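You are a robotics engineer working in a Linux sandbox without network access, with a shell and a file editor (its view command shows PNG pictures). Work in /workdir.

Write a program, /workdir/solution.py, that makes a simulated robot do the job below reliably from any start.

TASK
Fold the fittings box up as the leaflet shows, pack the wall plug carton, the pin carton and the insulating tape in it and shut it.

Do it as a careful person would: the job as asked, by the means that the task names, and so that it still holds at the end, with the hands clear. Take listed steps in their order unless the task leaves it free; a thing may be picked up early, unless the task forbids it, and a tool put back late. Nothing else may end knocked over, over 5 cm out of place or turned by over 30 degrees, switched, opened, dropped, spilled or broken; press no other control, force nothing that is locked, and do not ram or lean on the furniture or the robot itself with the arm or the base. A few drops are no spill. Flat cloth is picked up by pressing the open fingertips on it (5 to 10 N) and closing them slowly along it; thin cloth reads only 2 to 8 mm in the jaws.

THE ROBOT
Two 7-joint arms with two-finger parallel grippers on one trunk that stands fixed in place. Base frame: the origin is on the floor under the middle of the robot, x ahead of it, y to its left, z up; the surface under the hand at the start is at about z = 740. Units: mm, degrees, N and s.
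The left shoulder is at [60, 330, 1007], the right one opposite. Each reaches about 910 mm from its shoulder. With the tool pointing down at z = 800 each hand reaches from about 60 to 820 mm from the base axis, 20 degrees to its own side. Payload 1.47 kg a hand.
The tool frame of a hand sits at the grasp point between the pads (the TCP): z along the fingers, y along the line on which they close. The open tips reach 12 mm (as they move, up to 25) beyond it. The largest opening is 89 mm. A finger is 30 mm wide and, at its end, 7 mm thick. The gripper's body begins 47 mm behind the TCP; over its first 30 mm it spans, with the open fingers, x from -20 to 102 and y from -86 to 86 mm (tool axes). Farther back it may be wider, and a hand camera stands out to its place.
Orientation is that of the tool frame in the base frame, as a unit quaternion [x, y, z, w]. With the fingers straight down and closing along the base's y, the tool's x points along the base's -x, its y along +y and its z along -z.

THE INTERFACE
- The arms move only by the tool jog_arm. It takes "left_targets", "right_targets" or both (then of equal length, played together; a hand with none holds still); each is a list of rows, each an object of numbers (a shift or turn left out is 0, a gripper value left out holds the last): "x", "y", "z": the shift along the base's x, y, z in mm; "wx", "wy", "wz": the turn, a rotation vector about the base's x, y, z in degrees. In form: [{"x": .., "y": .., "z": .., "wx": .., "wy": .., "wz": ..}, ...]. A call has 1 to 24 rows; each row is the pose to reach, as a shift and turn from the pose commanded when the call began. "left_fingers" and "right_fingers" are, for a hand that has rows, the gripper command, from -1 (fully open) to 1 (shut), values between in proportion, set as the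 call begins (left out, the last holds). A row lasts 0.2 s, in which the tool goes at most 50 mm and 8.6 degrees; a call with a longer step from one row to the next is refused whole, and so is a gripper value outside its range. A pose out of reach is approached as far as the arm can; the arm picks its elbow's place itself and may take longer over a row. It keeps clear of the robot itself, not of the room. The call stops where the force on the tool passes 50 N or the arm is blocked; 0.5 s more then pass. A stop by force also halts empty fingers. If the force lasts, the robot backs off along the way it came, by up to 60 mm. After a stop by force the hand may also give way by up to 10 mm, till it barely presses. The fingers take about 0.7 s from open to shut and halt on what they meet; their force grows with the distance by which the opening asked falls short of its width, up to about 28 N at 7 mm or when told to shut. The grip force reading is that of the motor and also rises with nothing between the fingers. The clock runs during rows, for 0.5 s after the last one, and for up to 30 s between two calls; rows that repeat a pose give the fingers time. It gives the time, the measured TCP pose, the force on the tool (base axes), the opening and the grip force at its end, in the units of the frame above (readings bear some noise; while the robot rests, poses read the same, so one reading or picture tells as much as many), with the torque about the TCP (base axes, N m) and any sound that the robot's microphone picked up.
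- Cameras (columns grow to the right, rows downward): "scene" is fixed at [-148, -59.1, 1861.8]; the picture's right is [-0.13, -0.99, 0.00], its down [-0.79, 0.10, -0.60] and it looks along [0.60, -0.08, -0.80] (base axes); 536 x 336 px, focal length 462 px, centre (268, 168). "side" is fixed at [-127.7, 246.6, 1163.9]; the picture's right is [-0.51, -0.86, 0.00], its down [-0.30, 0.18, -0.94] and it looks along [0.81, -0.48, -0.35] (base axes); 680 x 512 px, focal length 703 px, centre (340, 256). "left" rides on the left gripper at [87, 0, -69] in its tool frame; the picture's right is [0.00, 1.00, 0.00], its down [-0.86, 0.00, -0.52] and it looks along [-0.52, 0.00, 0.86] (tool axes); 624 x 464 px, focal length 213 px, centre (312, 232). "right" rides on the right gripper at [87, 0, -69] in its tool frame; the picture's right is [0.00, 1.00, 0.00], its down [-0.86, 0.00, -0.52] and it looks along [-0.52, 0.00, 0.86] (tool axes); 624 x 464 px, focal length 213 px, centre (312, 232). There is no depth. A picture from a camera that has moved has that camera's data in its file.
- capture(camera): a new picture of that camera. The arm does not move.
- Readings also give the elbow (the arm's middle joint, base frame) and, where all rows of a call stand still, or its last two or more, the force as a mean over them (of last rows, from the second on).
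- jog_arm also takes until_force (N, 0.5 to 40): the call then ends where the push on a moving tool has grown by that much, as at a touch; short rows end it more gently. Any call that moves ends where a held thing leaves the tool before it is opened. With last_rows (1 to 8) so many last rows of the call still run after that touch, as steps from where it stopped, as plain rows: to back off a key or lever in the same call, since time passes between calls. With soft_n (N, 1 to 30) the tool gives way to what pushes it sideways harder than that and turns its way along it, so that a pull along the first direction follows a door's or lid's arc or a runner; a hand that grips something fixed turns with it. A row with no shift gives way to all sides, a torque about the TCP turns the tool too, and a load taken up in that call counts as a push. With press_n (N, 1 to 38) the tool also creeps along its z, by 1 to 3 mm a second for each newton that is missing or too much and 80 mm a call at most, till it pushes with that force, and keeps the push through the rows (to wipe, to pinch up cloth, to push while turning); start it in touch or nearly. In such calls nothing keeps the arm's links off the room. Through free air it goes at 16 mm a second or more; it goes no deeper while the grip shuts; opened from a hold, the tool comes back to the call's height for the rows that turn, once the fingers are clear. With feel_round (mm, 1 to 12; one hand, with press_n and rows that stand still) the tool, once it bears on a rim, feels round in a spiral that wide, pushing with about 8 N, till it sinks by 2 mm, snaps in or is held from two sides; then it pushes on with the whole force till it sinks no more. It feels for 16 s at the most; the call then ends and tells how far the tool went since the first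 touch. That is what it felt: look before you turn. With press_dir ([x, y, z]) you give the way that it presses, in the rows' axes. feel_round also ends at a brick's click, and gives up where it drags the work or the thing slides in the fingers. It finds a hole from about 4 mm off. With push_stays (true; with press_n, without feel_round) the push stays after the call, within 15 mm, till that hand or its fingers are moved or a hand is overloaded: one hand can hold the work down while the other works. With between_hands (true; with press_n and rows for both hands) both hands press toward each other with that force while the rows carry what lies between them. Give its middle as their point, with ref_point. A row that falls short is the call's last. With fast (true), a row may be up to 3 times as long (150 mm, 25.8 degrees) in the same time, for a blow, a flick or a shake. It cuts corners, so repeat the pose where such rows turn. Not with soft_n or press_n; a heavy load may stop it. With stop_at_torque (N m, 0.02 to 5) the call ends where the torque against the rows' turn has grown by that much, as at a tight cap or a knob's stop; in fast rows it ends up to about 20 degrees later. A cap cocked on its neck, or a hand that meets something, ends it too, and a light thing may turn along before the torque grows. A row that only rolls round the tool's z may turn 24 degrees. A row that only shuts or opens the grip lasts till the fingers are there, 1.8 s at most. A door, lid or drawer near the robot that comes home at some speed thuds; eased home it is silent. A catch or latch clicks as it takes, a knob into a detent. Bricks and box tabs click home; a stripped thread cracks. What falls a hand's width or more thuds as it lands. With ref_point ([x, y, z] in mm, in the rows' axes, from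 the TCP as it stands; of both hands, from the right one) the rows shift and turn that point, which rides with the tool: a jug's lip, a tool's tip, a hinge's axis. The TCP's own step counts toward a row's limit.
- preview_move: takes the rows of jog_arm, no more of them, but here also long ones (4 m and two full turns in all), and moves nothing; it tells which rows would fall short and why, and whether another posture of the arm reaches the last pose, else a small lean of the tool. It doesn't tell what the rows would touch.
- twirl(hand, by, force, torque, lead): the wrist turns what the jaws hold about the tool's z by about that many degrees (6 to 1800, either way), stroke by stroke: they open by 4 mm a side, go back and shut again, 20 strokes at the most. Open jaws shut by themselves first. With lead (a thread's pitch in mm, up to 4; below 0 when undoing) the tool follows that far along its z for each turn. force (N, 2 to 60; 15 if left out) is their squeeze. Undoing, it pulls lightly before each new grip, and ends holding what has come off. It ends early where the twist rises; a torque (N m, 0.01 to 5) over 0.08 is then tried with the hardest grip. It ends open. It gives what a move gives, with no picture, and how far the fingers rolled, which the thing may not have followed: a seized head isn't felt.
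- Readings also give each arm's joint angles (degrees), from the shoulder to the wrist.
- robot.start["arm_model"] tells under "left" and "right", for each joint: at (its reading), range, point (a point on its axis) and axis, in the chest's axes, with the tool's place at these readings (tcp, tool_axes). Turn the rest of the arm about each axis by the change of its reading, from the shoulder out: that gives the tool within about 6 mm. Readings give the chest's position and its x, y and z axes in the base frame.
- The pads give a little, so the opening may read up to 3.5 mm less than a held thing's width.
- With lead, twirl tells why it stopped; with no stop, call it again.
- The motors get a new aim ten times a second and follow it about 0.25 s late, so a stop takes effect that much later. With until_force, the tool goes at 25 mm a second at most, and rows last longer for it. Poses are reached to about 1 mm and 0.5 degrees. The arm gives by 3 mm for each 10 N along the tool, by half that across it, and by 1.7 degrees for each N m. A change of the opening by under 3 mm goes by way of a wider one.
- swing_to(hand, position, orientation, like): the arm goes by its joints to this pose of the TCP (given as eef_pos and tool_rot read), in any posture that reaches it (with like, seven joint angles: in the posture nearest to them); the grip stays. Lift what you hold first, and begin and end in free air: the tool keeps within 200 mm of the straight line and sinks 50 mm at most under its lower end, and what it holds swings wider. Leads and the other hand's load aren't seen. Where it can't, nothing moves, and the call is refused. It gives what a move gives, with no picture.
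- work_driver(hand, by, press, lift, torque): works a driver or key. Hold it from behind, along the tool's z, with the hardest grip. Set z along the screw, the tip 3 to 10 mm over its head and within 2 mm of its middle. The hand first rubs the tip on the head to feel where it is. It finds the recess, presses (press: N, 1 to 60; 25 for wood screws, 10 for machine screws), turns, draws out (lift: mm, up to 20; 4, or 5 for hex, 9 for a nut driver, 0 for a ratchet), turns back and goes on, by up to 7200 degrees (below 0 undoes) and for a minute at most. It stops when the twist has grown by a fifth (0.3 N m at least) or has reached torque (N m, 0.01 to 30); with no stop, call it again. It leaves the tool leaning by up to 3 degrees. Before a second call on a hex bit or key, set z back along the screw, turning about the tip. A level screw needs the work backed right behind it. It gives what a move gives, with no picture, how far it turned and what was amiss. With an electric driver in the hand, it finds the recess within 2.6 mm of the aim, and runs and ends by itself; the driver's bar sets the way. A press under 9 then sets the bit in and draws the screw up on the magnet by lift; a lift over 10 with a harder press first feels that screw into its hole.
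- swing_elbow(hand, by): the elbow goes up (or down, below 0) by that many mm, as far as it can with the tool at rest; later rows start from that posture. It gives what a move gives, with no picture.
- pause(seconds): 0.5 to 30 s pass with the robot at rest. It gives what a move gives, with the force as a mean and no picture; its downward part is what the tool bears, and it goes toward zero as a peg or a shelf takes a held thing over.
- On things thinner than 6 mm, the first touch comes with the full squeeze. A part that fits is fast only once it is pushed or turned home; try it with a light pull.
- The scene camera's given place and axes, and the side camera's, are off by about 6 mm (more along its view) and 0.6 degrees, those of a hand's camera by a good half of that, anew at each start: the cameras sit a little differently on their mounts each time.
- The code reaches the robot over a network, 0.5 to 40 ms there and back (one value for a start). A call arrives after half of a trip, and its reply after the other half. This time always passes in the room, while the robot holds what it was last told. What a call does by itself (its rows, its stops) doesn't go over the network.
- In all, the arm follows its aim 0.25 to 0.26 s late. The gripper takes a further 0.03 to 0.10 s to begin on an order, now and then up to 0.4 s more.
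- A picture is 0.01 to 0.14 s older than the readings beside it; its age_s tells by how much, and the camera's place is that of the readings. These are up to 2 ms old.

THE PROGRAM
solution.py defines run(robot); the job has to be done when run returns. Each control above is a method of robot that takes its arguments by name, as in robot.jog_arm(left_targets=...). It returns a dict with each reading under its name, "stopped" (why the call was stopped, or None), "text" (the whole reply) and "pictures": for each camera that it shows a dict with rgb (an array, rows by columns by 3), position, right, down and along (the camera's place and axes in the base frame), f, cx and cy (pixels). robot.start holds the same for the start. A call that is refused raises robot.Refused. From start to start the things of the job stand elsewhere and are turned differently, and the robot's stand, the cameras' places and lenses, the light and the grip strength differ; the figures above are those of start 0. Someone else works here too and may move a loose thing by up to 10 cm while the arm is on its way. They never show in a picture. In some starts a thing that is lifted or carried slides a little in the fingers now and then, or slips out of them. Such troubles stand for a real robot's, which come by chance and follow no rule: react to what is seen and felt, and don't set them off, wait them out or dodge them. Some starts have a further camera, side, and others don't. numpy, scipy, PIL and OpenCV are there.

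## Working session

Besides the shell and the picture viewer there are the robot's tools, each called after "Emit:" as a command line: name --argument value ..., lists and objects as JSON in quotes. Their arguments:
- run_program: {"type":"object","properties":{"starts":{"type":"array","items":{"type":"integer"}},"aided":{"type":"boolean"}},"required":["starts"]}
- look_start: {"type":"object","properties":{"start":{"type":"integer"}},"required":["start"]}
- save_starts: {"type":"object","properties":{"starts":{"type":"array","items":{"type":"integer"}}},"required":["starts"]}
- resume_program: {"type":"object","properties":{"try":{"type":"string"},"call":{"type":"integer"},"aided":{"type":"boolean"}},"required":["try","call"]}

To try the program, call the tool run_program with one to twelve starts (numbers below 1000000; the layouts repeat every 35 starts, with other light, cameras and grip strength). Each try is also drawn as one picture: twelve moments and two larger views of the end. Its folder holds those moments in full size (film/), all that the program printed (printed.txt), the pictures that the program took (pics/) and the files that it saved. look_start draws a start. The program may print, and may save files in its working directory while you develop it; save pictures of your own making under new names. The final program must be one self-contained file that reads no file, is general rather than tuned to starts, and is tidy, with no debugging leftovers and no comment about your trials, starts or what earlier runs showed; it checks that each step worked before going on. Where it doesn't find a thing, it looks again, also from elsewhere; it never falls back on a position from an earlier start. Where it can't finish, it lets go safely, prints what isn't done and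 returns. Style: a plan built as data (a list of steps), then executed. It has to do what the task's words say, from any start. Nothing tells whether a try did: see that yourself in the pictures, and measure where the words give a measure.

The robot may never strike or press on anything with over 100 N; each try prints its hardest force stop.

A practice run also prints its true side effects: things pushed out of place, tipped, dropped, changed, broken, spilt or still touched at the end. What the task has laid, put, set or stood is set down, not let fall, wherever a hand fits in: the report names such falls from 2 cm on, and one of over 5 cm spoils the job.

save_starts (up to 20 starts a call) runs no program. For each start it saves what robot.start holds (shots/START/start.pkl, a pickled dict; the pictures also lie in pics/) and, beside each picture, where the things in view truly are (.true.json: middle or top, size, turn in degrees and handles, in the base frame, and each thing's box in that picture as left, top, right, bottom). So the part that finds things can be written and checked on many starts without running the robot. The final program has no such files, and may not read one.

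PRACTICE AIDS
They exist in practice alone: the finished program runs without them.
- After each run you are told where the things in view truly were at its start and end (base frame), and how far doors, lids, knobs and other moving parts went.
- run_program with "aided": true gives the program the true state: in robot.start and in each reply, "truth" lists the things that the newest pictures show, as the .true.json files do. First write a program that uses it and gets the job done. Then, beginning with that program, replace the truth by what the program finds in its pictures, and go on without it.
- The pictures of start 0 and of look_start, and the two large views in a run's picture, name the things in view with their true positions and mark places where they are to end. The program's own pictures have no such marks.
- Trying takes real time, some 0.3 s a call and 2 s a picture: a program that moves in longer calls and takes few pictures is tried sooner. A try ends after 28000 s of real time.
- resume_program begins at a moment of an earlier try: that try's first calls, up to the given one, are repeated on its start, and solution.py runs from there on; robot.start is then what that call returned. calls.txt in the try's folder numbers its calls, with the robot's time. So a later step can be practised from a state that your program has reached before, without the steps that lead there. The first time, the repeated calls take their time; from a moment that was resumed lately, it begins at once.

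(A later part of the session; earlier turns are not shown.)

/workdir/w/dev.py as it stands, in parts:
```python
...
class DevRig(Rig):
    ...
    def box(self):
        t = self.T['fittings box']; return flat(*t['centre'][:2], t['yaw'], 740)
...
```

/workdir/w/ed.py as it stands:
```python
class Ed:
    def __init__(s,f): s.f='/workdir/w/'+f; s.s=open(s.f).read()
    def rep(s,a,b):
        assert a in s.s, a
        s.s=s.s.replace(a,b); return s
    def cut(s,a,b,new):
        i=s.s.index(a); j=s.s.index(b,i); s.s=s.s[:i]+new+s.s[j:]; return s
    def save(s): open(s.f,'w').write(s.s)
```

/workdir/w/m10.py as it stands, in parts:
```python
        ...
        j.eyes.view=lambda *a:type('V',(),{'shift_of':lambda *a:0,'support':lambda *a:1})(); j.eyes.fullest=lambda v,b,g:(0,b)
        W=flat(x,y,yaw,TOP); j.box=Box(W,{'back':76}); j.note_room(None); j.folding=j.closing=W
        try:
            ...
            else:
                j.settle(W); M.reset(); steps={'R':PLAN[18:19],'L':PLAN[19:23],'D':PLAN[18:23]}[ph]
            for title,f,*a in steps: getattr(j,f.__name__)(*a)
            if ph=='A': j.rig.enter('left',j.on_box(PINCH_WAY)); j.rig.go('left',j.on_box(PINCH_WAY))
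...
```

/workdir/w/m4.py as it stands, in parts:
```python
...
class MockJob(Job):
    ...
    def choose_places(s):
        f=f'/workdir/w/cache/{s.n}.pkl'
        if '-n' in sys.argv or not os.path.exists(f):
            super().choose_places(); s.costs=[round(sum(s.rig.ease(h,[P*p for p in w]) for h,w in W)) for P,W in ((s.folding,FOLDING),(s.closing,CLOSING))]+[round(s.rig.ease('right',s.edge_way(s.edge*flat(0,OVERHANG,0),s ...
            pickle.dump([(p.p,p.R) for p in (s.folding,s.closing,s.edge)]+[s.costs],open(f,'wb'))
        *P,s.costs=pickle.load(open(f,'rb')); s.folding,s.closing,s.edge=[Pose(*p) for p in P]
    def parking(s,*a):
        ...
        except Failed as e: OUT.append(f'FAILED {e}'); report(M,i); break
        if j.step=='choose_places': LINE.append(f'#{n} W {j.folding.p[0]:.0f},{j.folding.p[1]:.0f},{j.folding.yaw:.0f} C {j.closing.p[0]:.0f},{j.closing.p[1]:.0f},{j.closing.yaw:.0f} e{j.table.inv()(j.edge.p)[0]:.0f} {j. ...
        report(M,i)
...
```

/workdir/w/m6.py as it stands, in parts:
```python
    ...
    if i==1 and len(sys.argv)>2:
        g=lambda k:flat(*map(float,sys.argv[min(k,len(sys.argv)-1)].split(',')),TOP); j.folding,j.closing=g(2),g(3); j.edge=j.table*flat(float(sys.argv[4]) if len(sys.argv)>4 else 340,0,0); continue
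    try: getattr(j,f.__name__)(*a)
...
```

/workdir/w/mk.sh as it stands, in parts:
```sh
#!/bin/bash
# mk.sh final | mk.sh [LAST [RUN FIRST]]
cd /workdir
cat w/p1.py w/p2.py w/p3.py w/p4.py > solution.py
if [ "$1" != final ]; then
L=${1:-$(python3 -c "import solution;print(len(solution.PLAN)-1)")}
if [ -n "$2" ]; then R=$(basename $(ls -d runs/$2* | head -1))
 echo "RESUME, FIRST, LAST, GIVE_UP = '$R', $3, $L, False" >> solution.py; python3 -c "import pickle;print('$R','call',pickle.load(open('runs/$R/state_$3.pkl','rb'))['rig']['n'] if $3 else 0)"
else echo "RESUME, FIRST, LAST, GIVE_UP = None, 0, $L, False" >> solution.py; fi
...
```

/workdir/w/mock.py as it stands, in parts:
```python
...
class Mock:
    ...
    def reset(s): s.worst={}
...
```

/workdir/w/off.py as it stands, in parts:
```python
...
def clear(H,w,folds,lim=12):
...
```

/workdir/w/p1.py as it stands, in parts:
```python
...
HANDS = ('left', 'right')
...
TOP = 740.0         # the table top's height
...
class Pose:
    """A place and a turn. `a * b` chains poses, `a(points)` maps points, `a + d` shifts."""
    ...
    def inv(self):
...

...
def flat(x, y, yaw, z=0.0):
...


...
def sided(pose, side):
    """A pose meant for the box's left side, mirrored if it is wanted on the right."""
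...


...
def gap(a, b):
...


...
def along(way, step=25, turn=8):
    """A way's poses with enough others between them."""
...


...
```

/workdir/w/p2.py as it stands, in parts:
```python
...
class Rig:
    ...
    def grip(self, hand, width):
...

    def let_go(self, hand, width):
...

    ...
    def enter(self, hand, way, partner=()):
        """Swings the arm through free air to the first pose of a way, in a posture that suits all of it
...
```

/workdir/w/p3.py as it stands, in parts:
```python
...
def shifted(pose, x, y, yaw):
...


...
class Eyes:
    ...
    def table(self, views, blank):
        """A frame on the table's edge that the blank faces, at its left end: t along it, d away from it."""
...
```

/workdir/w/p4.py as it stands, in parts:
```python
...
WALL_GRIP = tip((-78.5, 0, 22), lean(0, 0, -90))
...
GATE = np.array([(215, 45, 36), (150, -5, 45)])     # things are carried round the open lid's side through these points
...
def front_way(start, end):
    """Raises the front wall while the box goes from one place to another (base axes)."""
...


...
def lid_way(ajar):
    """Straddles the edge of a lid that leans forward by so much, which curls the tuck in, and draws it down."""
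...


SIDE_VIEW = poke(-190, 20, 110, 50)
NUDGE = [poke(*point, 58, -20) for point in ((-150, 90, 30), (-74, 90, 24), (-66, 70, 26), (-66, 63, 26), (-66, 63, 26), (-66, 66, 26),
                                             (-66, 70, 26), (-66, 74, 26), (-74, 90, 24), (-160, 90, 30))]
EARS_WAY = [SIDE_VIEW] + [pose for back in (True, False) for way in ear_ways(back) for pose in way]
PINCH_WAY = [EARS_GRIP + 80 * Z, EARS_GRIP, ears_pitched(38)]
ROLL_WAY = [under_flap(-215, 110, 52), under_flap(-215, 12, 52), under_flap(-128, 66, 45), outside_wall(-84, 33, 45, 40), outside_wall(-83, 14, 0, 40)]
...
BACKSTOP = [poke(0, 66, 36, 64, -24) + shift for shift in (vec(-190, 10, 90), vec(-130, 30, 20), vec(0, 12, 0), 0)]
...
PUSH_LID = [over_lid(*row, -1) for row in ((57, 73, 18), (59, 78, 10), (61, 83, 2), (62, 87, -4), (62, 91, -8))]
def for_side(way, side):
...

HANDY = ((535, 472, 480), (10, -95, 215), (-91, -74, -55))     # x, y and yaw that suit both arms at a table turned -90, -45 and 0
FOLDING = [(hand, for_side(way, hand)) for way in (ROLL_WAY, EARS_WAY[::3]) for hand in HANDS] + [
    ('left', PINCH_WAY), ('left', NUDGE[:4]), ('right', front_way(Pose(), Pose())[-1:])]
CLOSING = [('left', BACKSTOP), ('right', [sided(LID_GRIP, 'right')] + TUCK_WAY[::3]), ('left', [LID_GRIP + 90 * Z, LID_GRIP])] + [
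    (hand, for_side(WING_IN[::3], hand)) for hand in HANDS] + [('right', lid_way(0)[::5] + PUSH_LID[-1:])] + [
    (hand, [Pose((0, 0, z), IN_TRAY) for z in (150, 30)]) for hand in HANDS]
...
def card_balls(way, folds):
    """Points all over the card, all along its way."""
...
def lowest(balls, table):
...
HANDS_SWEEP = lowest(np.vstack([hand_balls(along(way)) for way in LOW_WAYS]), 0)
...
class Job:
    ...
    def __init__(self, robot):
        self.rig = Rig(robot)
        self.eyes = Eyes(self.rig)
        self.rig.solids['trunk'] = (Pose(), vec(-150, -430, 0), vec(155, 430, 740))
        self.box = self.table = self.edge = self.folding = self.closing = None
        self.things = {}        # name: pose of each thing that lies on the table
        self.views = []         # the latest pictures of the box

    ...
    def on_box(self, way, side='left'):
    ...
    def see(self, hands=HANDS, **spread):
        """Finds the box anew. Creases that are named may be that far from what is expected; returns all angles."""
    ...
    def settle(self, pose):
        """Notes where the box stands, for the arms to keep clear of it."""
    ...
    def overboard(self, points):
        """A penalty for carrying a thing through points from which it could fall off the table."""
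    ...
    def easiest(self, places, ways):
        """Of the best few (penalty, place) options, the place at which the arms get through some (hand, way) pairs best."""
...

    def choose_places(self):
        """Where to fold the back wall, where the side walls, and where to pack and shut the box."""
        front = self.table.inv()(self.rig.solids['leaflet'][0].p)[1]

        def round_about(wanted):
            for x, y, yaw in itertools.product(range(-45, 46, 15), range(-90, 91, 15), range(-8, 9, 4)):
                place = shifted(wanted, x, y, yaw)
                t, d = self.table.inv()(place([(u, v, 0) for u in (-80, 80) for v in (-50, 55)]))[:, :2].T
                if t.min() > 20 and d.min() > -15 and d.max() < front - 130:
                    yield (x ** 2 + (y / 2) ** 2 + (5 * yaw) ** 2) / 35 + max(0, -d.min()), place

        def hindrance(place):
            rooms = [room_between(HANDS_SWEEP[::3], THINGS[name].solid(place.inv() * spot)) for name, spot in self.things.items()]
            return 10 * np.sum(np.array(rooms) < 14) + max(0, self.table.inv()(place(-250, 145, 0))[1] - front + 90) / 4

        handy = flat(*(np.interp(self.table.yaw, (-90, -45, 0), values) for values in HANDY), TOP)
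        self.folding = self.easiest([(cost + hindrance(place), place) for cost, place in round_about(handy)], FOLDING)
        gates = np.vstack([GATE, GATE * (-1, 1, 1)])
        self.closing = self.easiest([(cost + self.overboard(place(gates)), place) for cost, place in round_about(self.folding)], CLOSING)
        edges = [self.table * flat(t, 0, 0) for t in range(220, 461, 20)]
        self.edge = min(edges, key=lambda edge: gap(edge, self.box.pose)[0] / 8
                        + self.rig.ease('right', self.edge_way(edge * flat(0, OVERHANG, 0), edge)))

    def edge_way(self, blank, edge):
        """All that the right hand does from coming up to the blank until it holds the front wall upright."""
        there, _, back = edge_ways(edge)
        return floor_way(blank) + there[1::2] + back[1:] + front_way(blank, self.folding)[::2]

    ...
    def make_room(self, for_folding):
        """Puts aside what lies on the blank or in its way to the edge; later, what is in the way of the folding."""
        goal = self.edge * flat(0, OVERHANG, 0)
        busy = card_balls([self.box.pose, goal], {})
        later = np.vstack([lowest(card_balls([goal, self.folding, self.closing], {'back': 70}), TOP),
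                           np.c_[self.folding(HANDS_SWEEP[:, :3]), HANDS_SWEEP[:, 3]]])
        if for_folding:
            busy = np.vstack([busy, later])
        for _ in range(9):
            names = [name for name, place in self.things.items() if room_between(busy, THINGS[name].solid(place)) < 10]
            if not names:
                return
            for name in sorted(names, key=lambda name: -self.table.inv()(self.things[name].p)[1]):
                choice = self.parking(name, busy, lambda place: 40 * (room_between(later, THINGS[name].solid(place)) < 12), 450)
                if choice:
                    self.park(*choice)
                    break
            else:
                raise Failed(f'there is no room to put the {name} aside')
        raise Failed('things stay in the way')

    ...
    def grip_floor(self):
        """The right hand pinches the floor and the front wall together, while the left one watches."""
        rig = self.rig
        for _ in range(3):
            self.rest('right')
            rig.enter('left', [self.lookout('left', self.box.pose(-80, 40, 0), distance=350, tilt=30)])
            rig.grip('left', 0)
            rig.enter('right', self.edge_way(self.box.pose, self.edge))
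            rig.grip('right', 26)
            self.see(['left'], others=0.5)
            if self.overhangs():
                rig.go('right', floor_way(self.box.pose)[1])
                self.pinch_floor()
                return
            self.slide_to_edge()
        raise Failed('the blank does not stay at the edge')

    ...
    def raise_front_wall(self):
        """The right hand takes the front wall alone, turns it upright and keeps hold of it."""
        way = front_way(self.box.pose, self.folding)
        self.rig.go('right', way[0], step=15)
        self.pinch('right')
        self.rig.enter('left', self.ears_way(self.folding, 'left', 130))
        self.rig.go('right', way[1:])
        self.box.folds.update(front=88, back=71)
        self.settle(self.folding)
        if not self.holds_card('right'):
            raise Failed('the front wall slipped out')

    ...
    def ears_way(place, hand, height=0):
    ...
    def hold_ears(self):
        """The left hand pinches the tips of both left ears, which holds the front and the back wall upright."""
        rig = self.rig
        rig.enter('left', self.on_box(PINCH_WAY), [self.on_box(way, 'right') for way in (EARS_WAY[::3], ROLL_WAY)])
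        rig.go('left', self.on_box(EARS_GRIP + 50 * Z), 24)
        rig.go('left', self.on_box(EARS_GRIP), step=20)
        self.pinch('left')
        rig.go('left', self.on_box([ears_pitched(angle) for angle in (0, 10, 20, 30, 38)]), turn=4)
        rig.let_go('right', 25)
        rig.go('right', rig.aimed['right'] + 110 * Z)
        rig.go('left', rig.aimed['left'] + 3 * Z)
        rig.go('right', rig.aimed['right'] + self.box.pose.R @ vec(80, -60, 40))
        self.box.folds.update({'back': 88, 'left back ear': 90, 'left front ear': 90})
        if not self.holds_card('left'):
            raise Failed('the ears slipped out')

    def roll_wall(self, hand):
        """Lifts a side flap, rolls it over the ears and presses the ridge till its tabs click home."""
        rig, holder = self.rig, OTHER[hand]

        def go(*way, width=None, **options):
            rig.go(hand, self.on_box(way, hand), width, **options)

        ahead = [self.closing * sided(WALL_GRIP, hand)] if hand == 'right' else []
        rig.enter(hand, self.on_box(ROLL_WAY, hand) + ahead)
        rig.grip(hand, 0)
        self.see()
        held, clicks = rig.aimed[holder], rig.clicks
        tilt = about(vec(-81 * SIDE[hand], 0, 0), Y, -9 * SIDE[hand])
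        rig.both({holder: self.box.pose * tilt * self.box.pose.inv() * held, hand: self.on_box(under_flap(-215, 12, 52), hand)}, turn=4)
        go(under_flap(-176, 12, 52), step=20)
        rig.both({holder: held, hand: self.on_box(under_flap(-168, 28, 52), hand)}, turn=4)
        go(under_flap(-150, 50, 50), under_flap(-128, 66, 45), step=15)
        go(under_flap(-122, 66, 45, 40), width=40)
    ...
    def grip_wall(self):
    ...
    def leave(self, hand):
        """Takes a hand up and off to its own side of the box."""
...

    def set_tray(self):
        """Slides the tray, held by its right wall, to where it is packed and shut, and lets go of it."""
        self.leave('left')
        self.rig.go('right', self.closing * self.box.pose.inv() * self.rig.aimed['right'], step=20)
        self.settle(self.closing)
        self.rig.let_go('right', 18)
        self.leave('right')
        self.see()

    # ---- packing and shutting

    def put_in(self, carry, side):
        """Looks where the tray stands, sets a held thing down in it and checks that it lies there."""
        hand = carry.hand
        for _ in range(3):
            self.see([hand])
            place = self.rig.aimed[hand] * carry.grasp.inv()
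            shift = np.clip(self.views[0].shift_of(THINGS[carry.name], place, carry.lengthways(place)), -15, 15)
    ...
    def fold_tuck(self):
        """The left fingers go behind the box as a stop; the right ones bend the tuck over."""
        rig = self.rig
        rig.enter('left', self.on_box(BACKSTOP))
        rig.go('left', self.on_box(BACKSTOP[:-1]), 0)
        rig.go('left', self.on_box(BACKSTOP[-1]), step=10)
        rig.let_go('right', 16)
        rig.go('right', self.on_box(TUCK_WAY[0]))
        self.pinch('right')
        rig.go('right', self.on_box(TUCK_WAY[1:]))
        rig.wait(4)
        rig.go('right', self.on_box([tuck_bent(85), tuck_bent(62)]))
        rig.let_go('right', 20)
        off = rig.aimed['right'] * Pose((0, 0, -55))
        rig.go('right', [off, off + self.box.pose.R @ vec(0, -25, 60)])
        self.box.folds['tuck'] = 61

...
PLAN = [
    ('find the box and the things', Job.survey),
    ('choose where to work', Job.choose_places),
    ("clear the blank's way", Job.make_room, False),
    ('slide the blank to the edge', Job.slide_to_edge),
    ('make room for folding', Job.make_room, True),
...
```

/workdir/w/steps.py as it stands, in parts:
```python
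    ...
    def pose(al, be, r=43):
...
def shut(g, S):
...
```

```bash
cd /workdir/w; export OMP_NUM_THREADS=1; python3 - <<'E'
from ed import Ed
e=Ed('p4.py')
e.rep("HANDY = ((535, 472, 480), (10, -95, 215), (-91, -74, -55))","HANDY = ((535, 472, 360), (10, -95, 205), (-91, -74, -128))")
e.rep("""                if t.min() > 20 and d.min() > -15 and d.max() < front - 130:
                    yield (x ** 2 + (y / 2) ** 2 + (5 * yaw) ** 2) / 35 + max(0, -d.min()), place""",
"""                if t.min() > 0 and d.min() > -15 - 25 * sideways and d.max() < front - 130:
                    yield (x ** 2 + (y / 2) ** 2 + (5 * yaw) ** 2) / 35 + max(0, -d.min()), place""")
e.rep("""        front = self.table.inv()(self.rig.solids['leaflet'][0].p)[1]

""","""        front, sideways = self.table.inv()(self.rig.solids['leaflet'][0].p)[1], self.table.yaw > -30

""")
e.rep("""        rig.enter('left', self.on_box(BACKSTOP))
""","""        rig.enter('left', self.on_box(BACKSTOP), [self.on_box(lid_way(0)[::5] + PUSH_LID[-1:])])
""")
e.rep("[self.on_box(way, 'right') for way in (EARS_WAY[::3], ROLL_WAY)])","[self.on_box(way, 'right') for way in (EARS_WAY[::3], ROLL_WAY + [WALL_GRIP + 45 * Z])])")
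e.save()
E
python3 m4.py 13 -n -v | cut -c1-220
```

```text
<0>  [ -8 -27  -5 132  -2  75 -11] [ -8 -27  -5 132  -2  75 -12]
 #13 W 360,205,-132 C 360,235,-132 e300 [86, 563, 23] <1>  [ -8 -27  -5 132  -2  75 -11] [ -8 -27  -5 132  -2  75 -12]
 <2> park/8s [wal l25 w44 69,146>105,305]  [ -41  -23   -2  138   24   75 -117] [ -8 -27  -5 132  -2  75 -12]
 <3>  [  8   8   4 105  -1  67 102] [ -8 -27  -5 132  -2  75 -12]
 <4> park/13s [ins l25 w52 47,235>365,305]  [ -5  12   6 103 -29  61  88] [ -8 -27  -5 132  -2  75 -12]
 <5> lbase=-101 [ 16 -73   0 163   0  59   0] [ 67  89 -65  89 158 105 -30]
 <6>  [ 16 -73   0 163   0  59   0] [ 48  97 -69  66 152 116 -28]
 <7> lbase=-101 [-21  48   3  49  25 126 126] [129  61 -71 111  73  50 157]
 <8>  [-17  38   2  87  24  99 117] [129  61 -71 111  73  50 157]
 <9> Pl116[ 51 -35 -63 174 -11  -1 135] rJ7=3 [ 127   -7 -119  152  -14   26  159] [155  53 -95 117  57  63 172]
 <10> Pr133[  14  -55   82  162  116   14 -143] rJ7=3 [ 127   -7 -119  152  -14   26  159] [  -1  -51   92  155  138   15 -167]
 <11> Pr140[  10  -66   97  160  130   19 -141] arms=9 rbase=2 [ 127   -7 -119  152  -14   25  159] [ -55  -66   96  106   68   78 -116]
 <12> arms=-4 [ 127   19 -131  139   18   55  122] [ -56  -69  101  107   72   74 -117]
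 <13> Pl92[ 126  -55 -128   82   -5  100  138] arms=-8 ldq=-57 [ 126   17 -113  149   25   40  130] [ -56  -69  101  107   72   74 -117]
 <14> arms=0 [ 111    3 -118  125    3   57  129] [ -25  -62   74  125   58   86 -111]
 <15> pack8l-1/24 [wal l10 w44 105,305>117,110]  [-21  -1  10 125   0  57 127] [ -8 -27  -5 132  -2  75 -12]
 <16> pack300 park/12s [pin l55 w60 609,335>485,245] pack55l-1/24 [pin l10 w36 485,245>77,66] lreach=7 [ 78  23 -96 123  26  62 107] [ -8 -27  -5 132  -2  75 -12]
 <17> pack5l-1/-26 [ins l10 w52 365,305>118,100]  [-47  -1  36 125   1  57 126] [ -8 -27  -5 132  -2  75 -12]
 <18> Pr76[ 22 -41  62 167  24 -12  23]  [ 41   0 -48 113   0  67  41] [ 37 -25  56 147 103 -25 -60]
 <19> Pr144[ 98  41 -64  75  36  85 170]  [ -24   39    2   69   30  124 -145] [100  46 -60  87  41  71 166]
 <20> Pl1359[ -17   75   27   29    1  138 -237] FAILED the left arm finds no way to its work  [ -24   39    2   69   30  124 -145] [100  46 -60  87  41  71 166]
 sim 365 cpu 56
```

```bash
cd /workdir/w; export OMP_NUM_THREADS=1; time (python3 m10.py 13 D 345,365,385,405 190,205 =-98,-106 > cache/a.txt & python3 m10.py 13 D 335,350,365,385 195,215 =-114,-122 > cache/b.txt; wait); cat cache/a.txt cache/b.txt
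```

```text
-98 345 4/8/281/43/179/42/9/11 a 41 J 6 r-19 e 57  | 4/7/286/80/290/43/12/15 a 41 J11 r-28 e 46  |
-98 365 4/7/195/43/173/17/9/14 a 41 J 9 r -3 e 45  | 4/6/195/80/283/18/13/33 a 41 J13 r-12 e 34  |
-98 385 4/6/135/44/168/16/8/16 a 41 J15 r  1 e 41  | 4/5/119/79/277/17/10/31 a 41 J15 r -5 e 26  |
-98 405 4/5/80/44/161/20/7/17  a 41 J15 r  8 e 31  | 4/5/73/80/266/16/9/26  a 41 J15 r -5 e 17  |
-106 345 4/28/141/10/37/39/5/6  a 41 J 5 r 15 e 61  | 4/25/136/25/79/38/5/6  a 41 J 4 r 24 e 49  |
-106 365 4/23/162/10/34/45/5/7  a 41 J 5 r 21 e 50  | 4/21/162/25/74/50/5/6  a 41 J 3 r 23 e 40  |
-106 385 4/15/219/10/32/35/5/14 a 41 J11 r-21 e 43  | 4/19/231/26/70/45/5/22 a 41 J10 r-23 e 33  |
-106 405 4/8/131/11/31/18/5/22  a 41 J15 r -2 e 33  | 4/9/137/26/66/29/5/24  a 41 J15 r -3 e 23  |
-114 335 4/66/130/7/42/34/5/7   a 27 J11 r 16 e 65  | 4/68/131/8/43/27/5/6   a 31 J14 r 29 e 54  |
-114 350 4/69/124/7/30/21/5/6   a 41 J13 r 29 e 51  | 4/68/146/8/41/30/5/6   a 31 J 2 r 29 e 44  |
-114 365 4/75/107/7/28/24/5/6   a 41 J11 r 29 e 37  | 4/57/149/8/34/25/5/6   a 39 J 4 r 29 e 30  |
-114 385 4/64/194/8/28/27/5/6   a 41 J 0 r 30 e 18 M| 4/58/165/9/33/36/5/6   a 41 J 6 r 30 e 12  |
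-122 335 4/55/107/7/59/52/5/7   a 16 J 9 r -3 e 36  | 3/53/146/7/63/50/5/6   a 15 J12 r  6 e 31  |
-122 350 3/54/126/7/32/18/6/7   a 35 J10 r  4 e 22  | 3/55/144/8/46/32/5/5   a 24 J13 r 19 e 17  |
-122 365 3/54/118/8/31/14/6/6   a 41 J12 r 15 e  7  | 3/57/142/9/35/16/6/6   a 39 J15 r 29 e  2  |
-122 385 the left arm finds no way to i     | the left arm finds no way to i     |
real	0m21.963s
user	0m42.082s
sys	0m0.136s
```

```bash
cd /workdir/w; export OMP_NUM_THREADS=1; grep -n "def shifted" -A4 p3.py; python3 - <<'E'
from ed import Ed
e=Ed('p4.py')
e.rep("HANDY = ((535, 472, 360), (10, -95, 205), (-91, -74, -128))","HANDY = ((535, 472, 395), (10, -95, 210), (-91, -74, -72))")
e.cut("FOLDING = [","CLOSING = ","""LEFT_EARS = [('left', EARS_WAY[::3]), ('left', NUDGE[:4])]
FOLDING = [(hand, for_side(ROLL_WAY, hand)) for hand in HANDS] + [
    ('right', for_side(EARS_WAY[::3], 'right')), ('left', PINCH_WAY), ('right', front_way(Pose(), Pose())[-1:])]
""")
e.rep("self.box = self.table = self.edge = self.folding = self.closing = None","""self.box = self.table = None
        self.edge = self.earing = self.folding = self.closing = None       # the places of the work, in its order""")
e.cut("    def choose_places(self):","        def round_about",'''    def choose_places(self):
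        """Where to fold the back wall, the left ears and the side walls, and where to pack and shut the box.
        At a table beside the robot, the box is turned for the left hand to pass the leaflet."""
        front, sideways = self.table.inv()(self.rig.solids['leaflet'][0].p)[1], self.table.yaw > -30

''')
e.rep("if t.min() > 0 and d.min() > -15 - 25 * sideways and","if t.min() > (0 if sideways else 20) and d.min() > (-40 if sideways else -15) and")
e.cut("        self.folding = self.easiest(","        edges = [",'''        options = [(cost + hindrance(place), place) for cost, place in round_about(handy)]
        self.earing = self.folding = self.closing = self.easiest(options, FOLDING if sideways else FOLDING + LEFT_EARS)
        if sideways:
            self.earing = self.easiest(round_about(shifted(self.folding, -35, 0, -58)), LEFT_EARS)
            self.closing = shifted(self.folding, -35, 0, -42)
        gates = GATE * (-1, 1, 1) if sideways else np.vstack([GATE, GATE * (-1, 1, 1)])
        self.closing = self.easiest([(cost + self.overboard(place(gates)), place) for cost, place in round_about(self.closing)], CLOSING)
''')
e.rep("front_way(blank, self.folding)[::2]","front_way(blank, self.earing)[::2]")
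e.rep("""        later = np.vstack([lowest(card_balls([goal, self.folding, self.closing], {'back': 70}), TOP),
                           np.c_[self.folding(HANDS_SWEEP[:, :3]), HANDS_SWEEP[:, 3]]])
""","""        later = np.vstack([lowest(card_balls([goal, self.earing, self.folding, self.closing], {'back': 70}), TOP)]
                          + [np.c_[place(HANDS_SWEEP[:, :3]), HANDS_SWEEP[:, 3]] for place in {self.earing, self.folding}])
""")
e.rep("way = front_way(self.box.pose, self.folding)","way = front_way(self.box.pose, self.earing)")
e.rep("self.ears_way(self.folding, 'left', 130)","self.ears_way(self.earing, 'left', 130)")
e.rep("""        self.box.folds.update(front=88, back=71)
        self.settle(self.folding)""","""        self.box.folds.update(front=88, back=71)
        self.settle(self.earing)""")
e.rep('''        rig = self.rig
        rig.enter('left', self.on_box(PINCH_WAY),''','''        rig = self.rig
        if gap(self.earing, self.folding)[1] > 1:
            self.shift_box(self.folding)
            self.see(back=8)
        rig.enter('left', self.on_box(PINCH_WAY),''')
e.cut('''    def set_tray(self):''','''        self.rig.let_go('right', 18)''','''    def shift_box(self, place):
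        """The left hand makes way, and the right one slides the box that it holds to a place."""
        self.leave('left')
        self.rig.go('right', [pose * self.box.pose.inv() * self.rig.aimed['right'] for pose in along([self.box.pose, place])], step=20)
        self.settle(place)

    def set_tray(self):
        """Slides the tray, held by its right wall, to where it is packed and shut, and lets go of it."""
        self.shift_box(self.closing)
''')
e.save()
s=open('m4.py').read()
s=s.replace("(s.folding,s.closing,s.edge)]+[s.costs]","(s.earing,s.folding,s.closing,s.edge)]+[s.costs]").replace("s.folding,s.closing,s.edge=[Pose","s.earing,s.folding,s.closing,s.edge=[Pose")
s=s.replace("f'#{n} W ","f'#{n} E {j.earing.p[0]:.0f},{j.earing.p[1]:.0f},{j.earing.yaw:.0f} W ")
open('m4.py','w').write(s)
E
mkdir -p cache_old; cp cache/[0-9]*.pkl cache_old/; python3 m4.py 13 -n -v | cut -c1-220
```

```text
62:def shifted(pose, x, y, yaw):
63-    return flat(pose.p[0] + x, pose.p[1] + y, pose.yaw + yaw, pose.p[2])
64-
65-
66-class Thing:
<0>  [ -8 -27  -5 132  -2  75 -11] [ -8 -27  -5 132  -2  75 -12]
 #13 E 375,210,-130 W 410,210,-72 C 375,225,-114 e300 [79, 65, 19] <1>  [ -8 -27  -5 132  -2  75 -11] [ -8 -27  -5 132  -2  75 -12]
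 <2> park/9s [wal l42 w44 69,146>465,225]  [-48  16  38 112  40  31 -78] [ -8 -27  -5 132  -2  75 -12]
 <3>  [  8   8   4 105  -1  67 102] [ -8 -27  -5 132  -2  75 -12]
 <4> park/6s [ins l25 w52 47,235>365,305]  [ -5  12   6 103 -29  61  88] [ -8 -27  -5 132  -2  75 -12]
 <5> lbase=-101 [ 16 -73   0 163   0  59   0] [ 65  86 -63  89 154 103 -32]
 <6>  [ 16 -73   0 163   0  59   0] [ 47  95 -66  66 148 115 -30]
 <7> lbase=-101 [-22  51   1  43  28 128 128] [126  59 -69 109  72  49 154]
 <8> lreach=7 [-17  39  -1  84  25 101 117] [126  59 -69 109  72  49 154]
 <9> Pl186[ 63 -50 -54 173 -97  54 -77]  [  92  -41  -92  153  -63   47 -109] [136  31 -98 123  50  66  87]
 <10>  [  92  -41  -92  153  -63   47 -109] [ 59  31 -43 111  77  75 138]
 <11> Pr431[ -49   70   79  121  -24   40 -164] FAILED the right arm finds no way to its work  [  92  -41  -92  153  -63   47 -109] [ 59  31 -43 111  77  75 138]
 sim 175 cpu 43
```

```bash
cd /workdir/w; export OMP_NUM_THREADS=1; python3 - <<'E'
s=open('m10.py').read()
s=s.replace("j.folding=j.closing=W","j.earing=j.folding=j.closing=W")
s=s.replace("""            else:
                j.settle(W)""","""            elif ph=='B':
                j.earing=flat(365,208,-130,TOP); j.closing=flat(370,215,-114,TOP); j.edge=T*flat(300,0,0); j.box.pose=j.edge*flat(0,20,0)
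                j.rig.enter('right',j.edge_way(j.box.pose,j.edge)); j.rig.go('right',j.edge_way(j.box.pose,j.edge)[:-5]); j.raise_front_wall(); j.rig.go('left',j.on_box(SIDE_VIEW)); COST.clear(); M.reset()
                steps=PLAN[9:int(os.environ.get('TO',15))]
            else:
                j.settle(W)""")
open('m10.py','w').write(s)
E
time (python3 m10.py 13 B 425,450,475,500 200,220 =-55,-62 > cache/a.txt & python3 m10.py 13 B 400,425,450,475 195,215 =-69,-76 > cache/b.txt; wait); cat cache/a.txt cache/b.txt; export TO=13;  (python3 m10.py 13 B 425,460,495 205,240 =-70,-85 > cache/a.txt & python3 m10.py 13 B 425,460,495 205,240 =-100,-115 > cache/b.txt; wait); cat cache/a.txt cache/b.txt;
```

```text
-55 425 182/6/335/95           a 22 J 0 r 39 e 14  | 169/6/294/75           a 28 J 0 r 42 e  8  |
-55 450 167/9/206/79           a 28 J 1 r 42 e  0 M| the right arm fell short           |
-55 475 the right arm finds no way to      | the right arm fell short           |
-55 500 the right arm finds no way to      | the right arm finds no way to      |
-62 425 164/6/334/66           a 29 J 0 r 43 e 54  | 161/6/307/72           a 29 J 0 r 36 e 47  |
-62 450 165/6/335/70           a 29 J 3 r 41 e 33  | 162/6/290/72           a 29 J 1 r 41 e 27  |
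-62 475 164/7/330/83           a 29 J 0 r 41 e 12  | 163/7/307/84           a 29 J 1 r 41 e  7  |
-62 500 the right arm fell short           | the right arm fell short           |
-69 400 170/6/394/72           a 22 J 3 r  8 e 85  | 167/6/348/71           a 19 J 4 r 11 e 85  |
-69 425 171/6/353/74           a 24 J 2 r 32 e 85  | 167/6/342/71           a 21 J 0 r 32 e 85  |
-69 450 173/6/323/96           a 29 J 0 r 31 e 73  | 175/5/304/94           a 29 J 0 r 25 e 66  |
-69 475 165/6/320/114          a 17 J 0 r 21 e 52  | 162/5/295/152          a 13 J 1 r 11 e 46  |
-76 400 the right arm fell short           | the right arm fell short           |
-76 425 the right arm finds no way to      | 193/6/353/143          a 12 J 0 r 14 e 85  |
-76 450 172/6/387/237          a 29 J 0 r -5 e 85  | 164/6/354/266          a 19 J 0 r -9 e 85  |
-76 475 161/6/347/396          a 19 J 2 r-28 e 85  | the left arm finds no way to i     |
-70 425 168/6/367              a 29 J 3 r 40 e 85  | 162/6/325              a 29 J 1 r 33 e 80  |
-70 460 171/5/310              a 29 J 2 r 76 e 66  | 167/5/290              a 29 J 4 r 59 e 53  |
-70 495 152/5/292              a 29 J 1 r 78 e 38  | 151/5/267              a 29 J 2 r 65 e 26  |
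-85 425 the right arm fell short           | the right arm fell short           |
-85 460 the right arm fell short           | 206/5/353              a 29 J 1 r 34 e 74  |
-85 495 164/5/346              a 29 J 3 r 49 e 77  | 184/5/329              a 29 J 2 r 37 e 52  |
-100 425 233/10/240             a 29 J15 r 31 e 85  | 340/3/201              a 18 J 5 r 80 e 85  |
-100 460 208/3/219              a 29 J15 r 40 e 85  | 251/2/214              a 29 J 0 r 10 e 78  |
-100 495 the right arm fell short           | 193/3/205              a 29 J 0 r  9 e 56  |
-115 425 the right arm fell short           | 125/45/202             a 17 J 6 r 59 e 85  |
-115 460 the right arm fell short           | 108/29/210             a 17 J10 r 81 e 85  |
-115 495 the right arm fell short           | 104/21/172             a 17 J 9 r 91 e 65  |
real	0m38.701s
user	1m11.422s
sys	0m0.124s
```

```bash
cd /workdir/w; export OMP_NUM_THREADS=1; python3 - <<'E'
from ed import Ed
e=Ed('p4.py')
e.rep("""        ahead = [self.closing * sided(WALL_GRIP, hand)] if hand == 'right' else []
        rig.enter(hand, self.on_box(ROLL_WAY, hand) + ahead)
""","""        rig.enter(hand, self.on_box(ROLL_WAY + [WALL_GRIP] * (hand == 'right'), hand))
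""")
e.cut('''    def set_tray(self):''','''    # ---- packing''','''    def release_wall(self):
        self.rig.let_go('right', 18)
        self.leave('right')
        self.see()

    def set_tray(self):
        """Slides the tray, held by its right wall, to where it is packed and shut. A wide turn needs a new grip."""
        if gap(self.box.pose, self.closing)[1] > 20:
            self.leave('left')
            self.release_wall()
            self.rig.enter('right', self.on_box([WALL_GRIP + 130 * Z, WALL_GRIP], 'right') + [self.closing * sided(WALL_GRIP, 'right')])
            self.grip_wall()
        self.shift_box(self.closing)
        self.release_wall()

''')
e.save()
s=open('m6.py').read()
s=s.replace("j.folding,j.closing=g(2),g(3); j.edge=j.table*flat(float(sys.argv[4]) if len(sys.argv)>4 else 340,0,0)","j.earing,j.folding,j.closing=g(2),g(3),g(4); j.edge=j.table*flat(float(sys.argv[5]) if len(sys.argv)>5 else 300,0,0)")
open('m6.py','w').write(s)
E
time (python3 m10.py 13 B 425,450,475 200,220 =-55,-62 > cache/a.txt & python3 m10.py 13 B 400,425,450 195,215 =-69,-76 > cache/b.txt; wait); cat cache/a.txt cache/b.txt; python3 m6.py 13 365,208,-130 435,212,-65 370,215,-114 | cut -c1-220
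```

```text
-55 425 182/6/72/119/140       a 18 J 0 r 39 e 14  | 169/6/74/94/134        a 20 J 3 r 42 e  8  |
-55 450 167/9/77/88/74         a 25 J 3 r 42 e  0 M| the right arm fell short           |
-55 475 168/19/114/68/64       a 27 J 1 r 42 e  0 M| the right arm fell short           |
-62 425 164/6/76/76/155        a 21 J 2 r 43 e 54  | 161/6/81/72/132        a 24 J 1 r 36 e 47  |
-62 450 165/6/77/72/166        a 20 J 1 r 41 e 33  | 162/6/81/72/163        a 24 J 3 r 41 e 27  |
-62 475 164/7/77/85/183        a 20 J 6 r 41 e 12  | 163/7/83/84/171        a 24 J 3 r 41 e  7  |
-69 400 170/6/110/81/102       a 28 J 0 r 20 e 85  | 167/6/111/86/168       a 27 J 0 r 11 e 85  |
-69 425 171/6/93/77/112        a 27 J 0 r 43 e 85  | 167/6/107/89/154       a 27 J 0 r 38 e 84  |
-69 450 173/6/91/104/134       a 26 J 1 r 40 e 73  | 175/5/108/122/181      a 27 J 1 r 33 e 66 M|
-76 400 the right arm fell short           | the right arm fell short           |
-76 425 the right arm fell short           | the right arm fell short           |
-76 450 the right arm fell short           | the right arm fell short           |
<2> park/11s [wal l42 w44 69,146>465,225]  [-48  16  38 112  40  31 -78] [ -8 -27  -5 132  -2  75 -12]
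<4> park/6s [ins l25 w52 47,235>365,305]  [ -5  12   6 103 -29  61  88] [ -8 -27  -5 132  -2  75 -12]
<5> lbase=-101 [ 16 -73   0 163   0  59   0] [ 65  86 -63  89 154 103 -32]
<7> lbase=-101 [-21  47  -1  51  28 126 125] [127  59 -69 111  72  48 155]
     l 163 {'miss': 0, 'lim': 7, 'spd': 2, 'crowd': 25, 'askew': 7, 'sw+partner': 121} [ 71 -43 -55 168 -94  56 -68]
     r 85 {'miss': 0, 'lim': 53, 'spd': 0, 'crowd': 21, 'askew': 9, 'sw+partner': 1} [ 60  52 -61  96  88 101 134]
<11> rJ7=1 [  96  -39  -95  150  -61   45 -104] [ 94  66 -74  82  64  79 173]
<12> rJ7=2 [  60  -61  -54  154  -46   78 -117] [ 94  70 -71  83  67  75 172]
     l 73 {'miss': 0, 'lim': 17, 'spd': 0, 'crowd': 30, 'askew': 21, 'sw+partner': 6} [  31  -98  -92  152  -49   73 -157]
<13> rJ7=3 [ 93 -72 -79 146 -71  81 -96] [ 94  70 -71  83  67  75 172]
     r 111 {'miss': 0, 'lim': 55, 'spd': 0, 'crowd': 9, 'askew': 5, 'sw+partner': 42} [  77   39  -40   80   26   71 -170]
<14> rJ7=1 [  63  -83  -56  149  -57  101 -118] [123 -23 -60 134 -24  60 -78]
<15> pack22l-1/9  [-19 -10   4 134   1  56 141] [ -8 -27  -5 132  -2  75 -12]
<16> pack300 park/12s [pin l55 w60 609,335>485,225] pack52l-1/44 lreach=8 [  92   29 -113  133   30   63  118] [ -8 -27  -5 132  -2  75 -12]
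<17> pack4l-1/-8  [  90   31 -112  132   33   64  115] [ -8 -27  -5 132  -2  75 -12]
     r 58 {'miss': 0, 'lim': 29, 'spd': 15, 'crowd': 0, 'askew': 10, 'sw+partner': 4} [  3 -57  55 162 117  40 -89]
<18> rJ5=5 [ 134    9 -147  122    6   66   51] [ 32 -41  30 158 104  15 -91]
     r 154 {'miss': 0, 'lim': 29, 'spd': 0, 'crowd': 10, 'askew': 9, 'sw+partner': 106} [  15   45   68   72  -41   88 -170]
real	0m27.924s
user	0m54.231s
sys	0m0.088s
```

```bash
cd /workdir/w; export OMP_NUM_THREADS=1; python3 - <<'E'
from ed import Ed
e=Ed('p4.py')
e.rep("HANDY = ((535, 472, 395), (10, -95, 210), (-91, -74, -72))","HANDY = ((535, 472, 430), (10, -95, 210), (-91, -74, -62))")
e.rep("LEFT_EARS = [","TURNED = flat(362, 205, -130, TOP), flat(362, 205, -114, TOP)  # at a table turned 0, for the left ears and for shutting\nLEFT_EARS = [")
e.rep("round_about(shifted(self.folding, -35, 0, -58))","round_about(TURNED[0])")
e.rep("            self.closing = shifted(self.folding, -35, 0, -42)\n","            self.closing = TURNED[1]\n")
e.save()
E
python3 m4.py 13 -n -v | cut -c1-220; cd ..; w/mk.sh
```

```text
<0>  [ -8 -27  -5 132  -2  75 -11] [ -8 -27  -5 132  -2  75 -12]
 #13 E 362,205,-130 W 430,225,-62 C 362,235,-114 e300 [93, 70, 20] <1>  [ -8 -27  -5 132  -2  75 -11] [ -8 -27  -5 132  -2  75 -12]
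 <2> park/9s [wal l0 w44 69,146>65,385]  [ -4 -31 -27 139 -15  70 -43] [ -8 -27  -5 132  -2  75 -12]
 <3>  [  8   8   4 105  -1  67 102] [ -8 -27  -5 132  -2  75 -12]
 <4> park/21s [ins l25 w52 47,235>365,305]  [ -5  12   6 103 -29  61  88] [ -8 -27  -5 132  -2  75 -12]
 <5> lbase=-101 [ 16 -73   0 163   0  59   0] [ 65  86 -63  89 154 103 -32]
 <6>  [ 16 -73   0 163   0  59   0] [ 47  95 -66  66 148 115 -30]
 <7> lbase=-101 [-20  45  -2  53  28 125 125] [128  58 -69 112  72  48 155]
 <8>  [-15  37  -3  89  26  99 116] [128  58 -69 112  72  48 155]
 <9> Pl151[ 66 -43 -51 169 -91  56 -67]  [  92  -35  -94  152  -58   42 -104] [114  30 -83 112  49  70  75]
 <10>  [  92  -35  -94  152  -58   42 -104] [ 35  41 -18  87  64  78 144]
 <11> Pr83[ 59  55 -60  90  89 103 135] rJ7=3 [  92  -35  -94  152  -58   42 -104] [ 93  68 -74  79  65  80 172]
 <12> rJ7=3 [  55  -61  -51  156  -44   78 -116] [ 93  71 -72  80  68  76 171]
 <13> rJ7=4 [ 89 -73 -78 148 -71  82 -94] [ 93  71 -72  80  68  76 171]
 <14> Pr133[  73   39  -34   76   22   71 -170] rJ7=2 [  59  -86  -54  151  -56  103 -117] [121 -16 -57 132 -16  58 -82]
 <15> pack8l-1/-4 [wal l10 w44 65,385>112,116]  [-39 -11  20 135   5  56 135] [ -8 -27  -5 132  -2  75 -12]
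 <16> pack300 park/8s [pin l55 w60 609,335>465,185] pack43l-1/47 [pin l10 w36 465,185>87,61]  [  89   29 -114  133   30   63  114] [ -8 -27  -5 132  -2  75 -12]
 <17> pack7l-1/-8 [ins l10 w52 365,305>116,107]  [  88   31 -112  133   32   64  112] [ -8 -27  -5 132  -2  75 -12]
 <18>  [ 134   10 -150  122    5   66   48] [ 35 -37  31 154 109  11 -95]
 <19> Pr169[  21   44   61   67  -38   88 -171] rJ7=4 [ -20   25  -16   92   38  116 -148] [  18   49   59   81  -42   73 -167]
 <20>  [-39  52  40 103  10  85 130] [  39   17   45  119  -98   65 -126]
 <21>  [-39  52  40 103  10  85 130] [  24   61   82   56  -61  100 -166]
 <22>  [ -8 -27  -5 132  -2  75 -11] [ -8 -27  -5 132  -2  75 -12]
 sim 427 cpu 65
```

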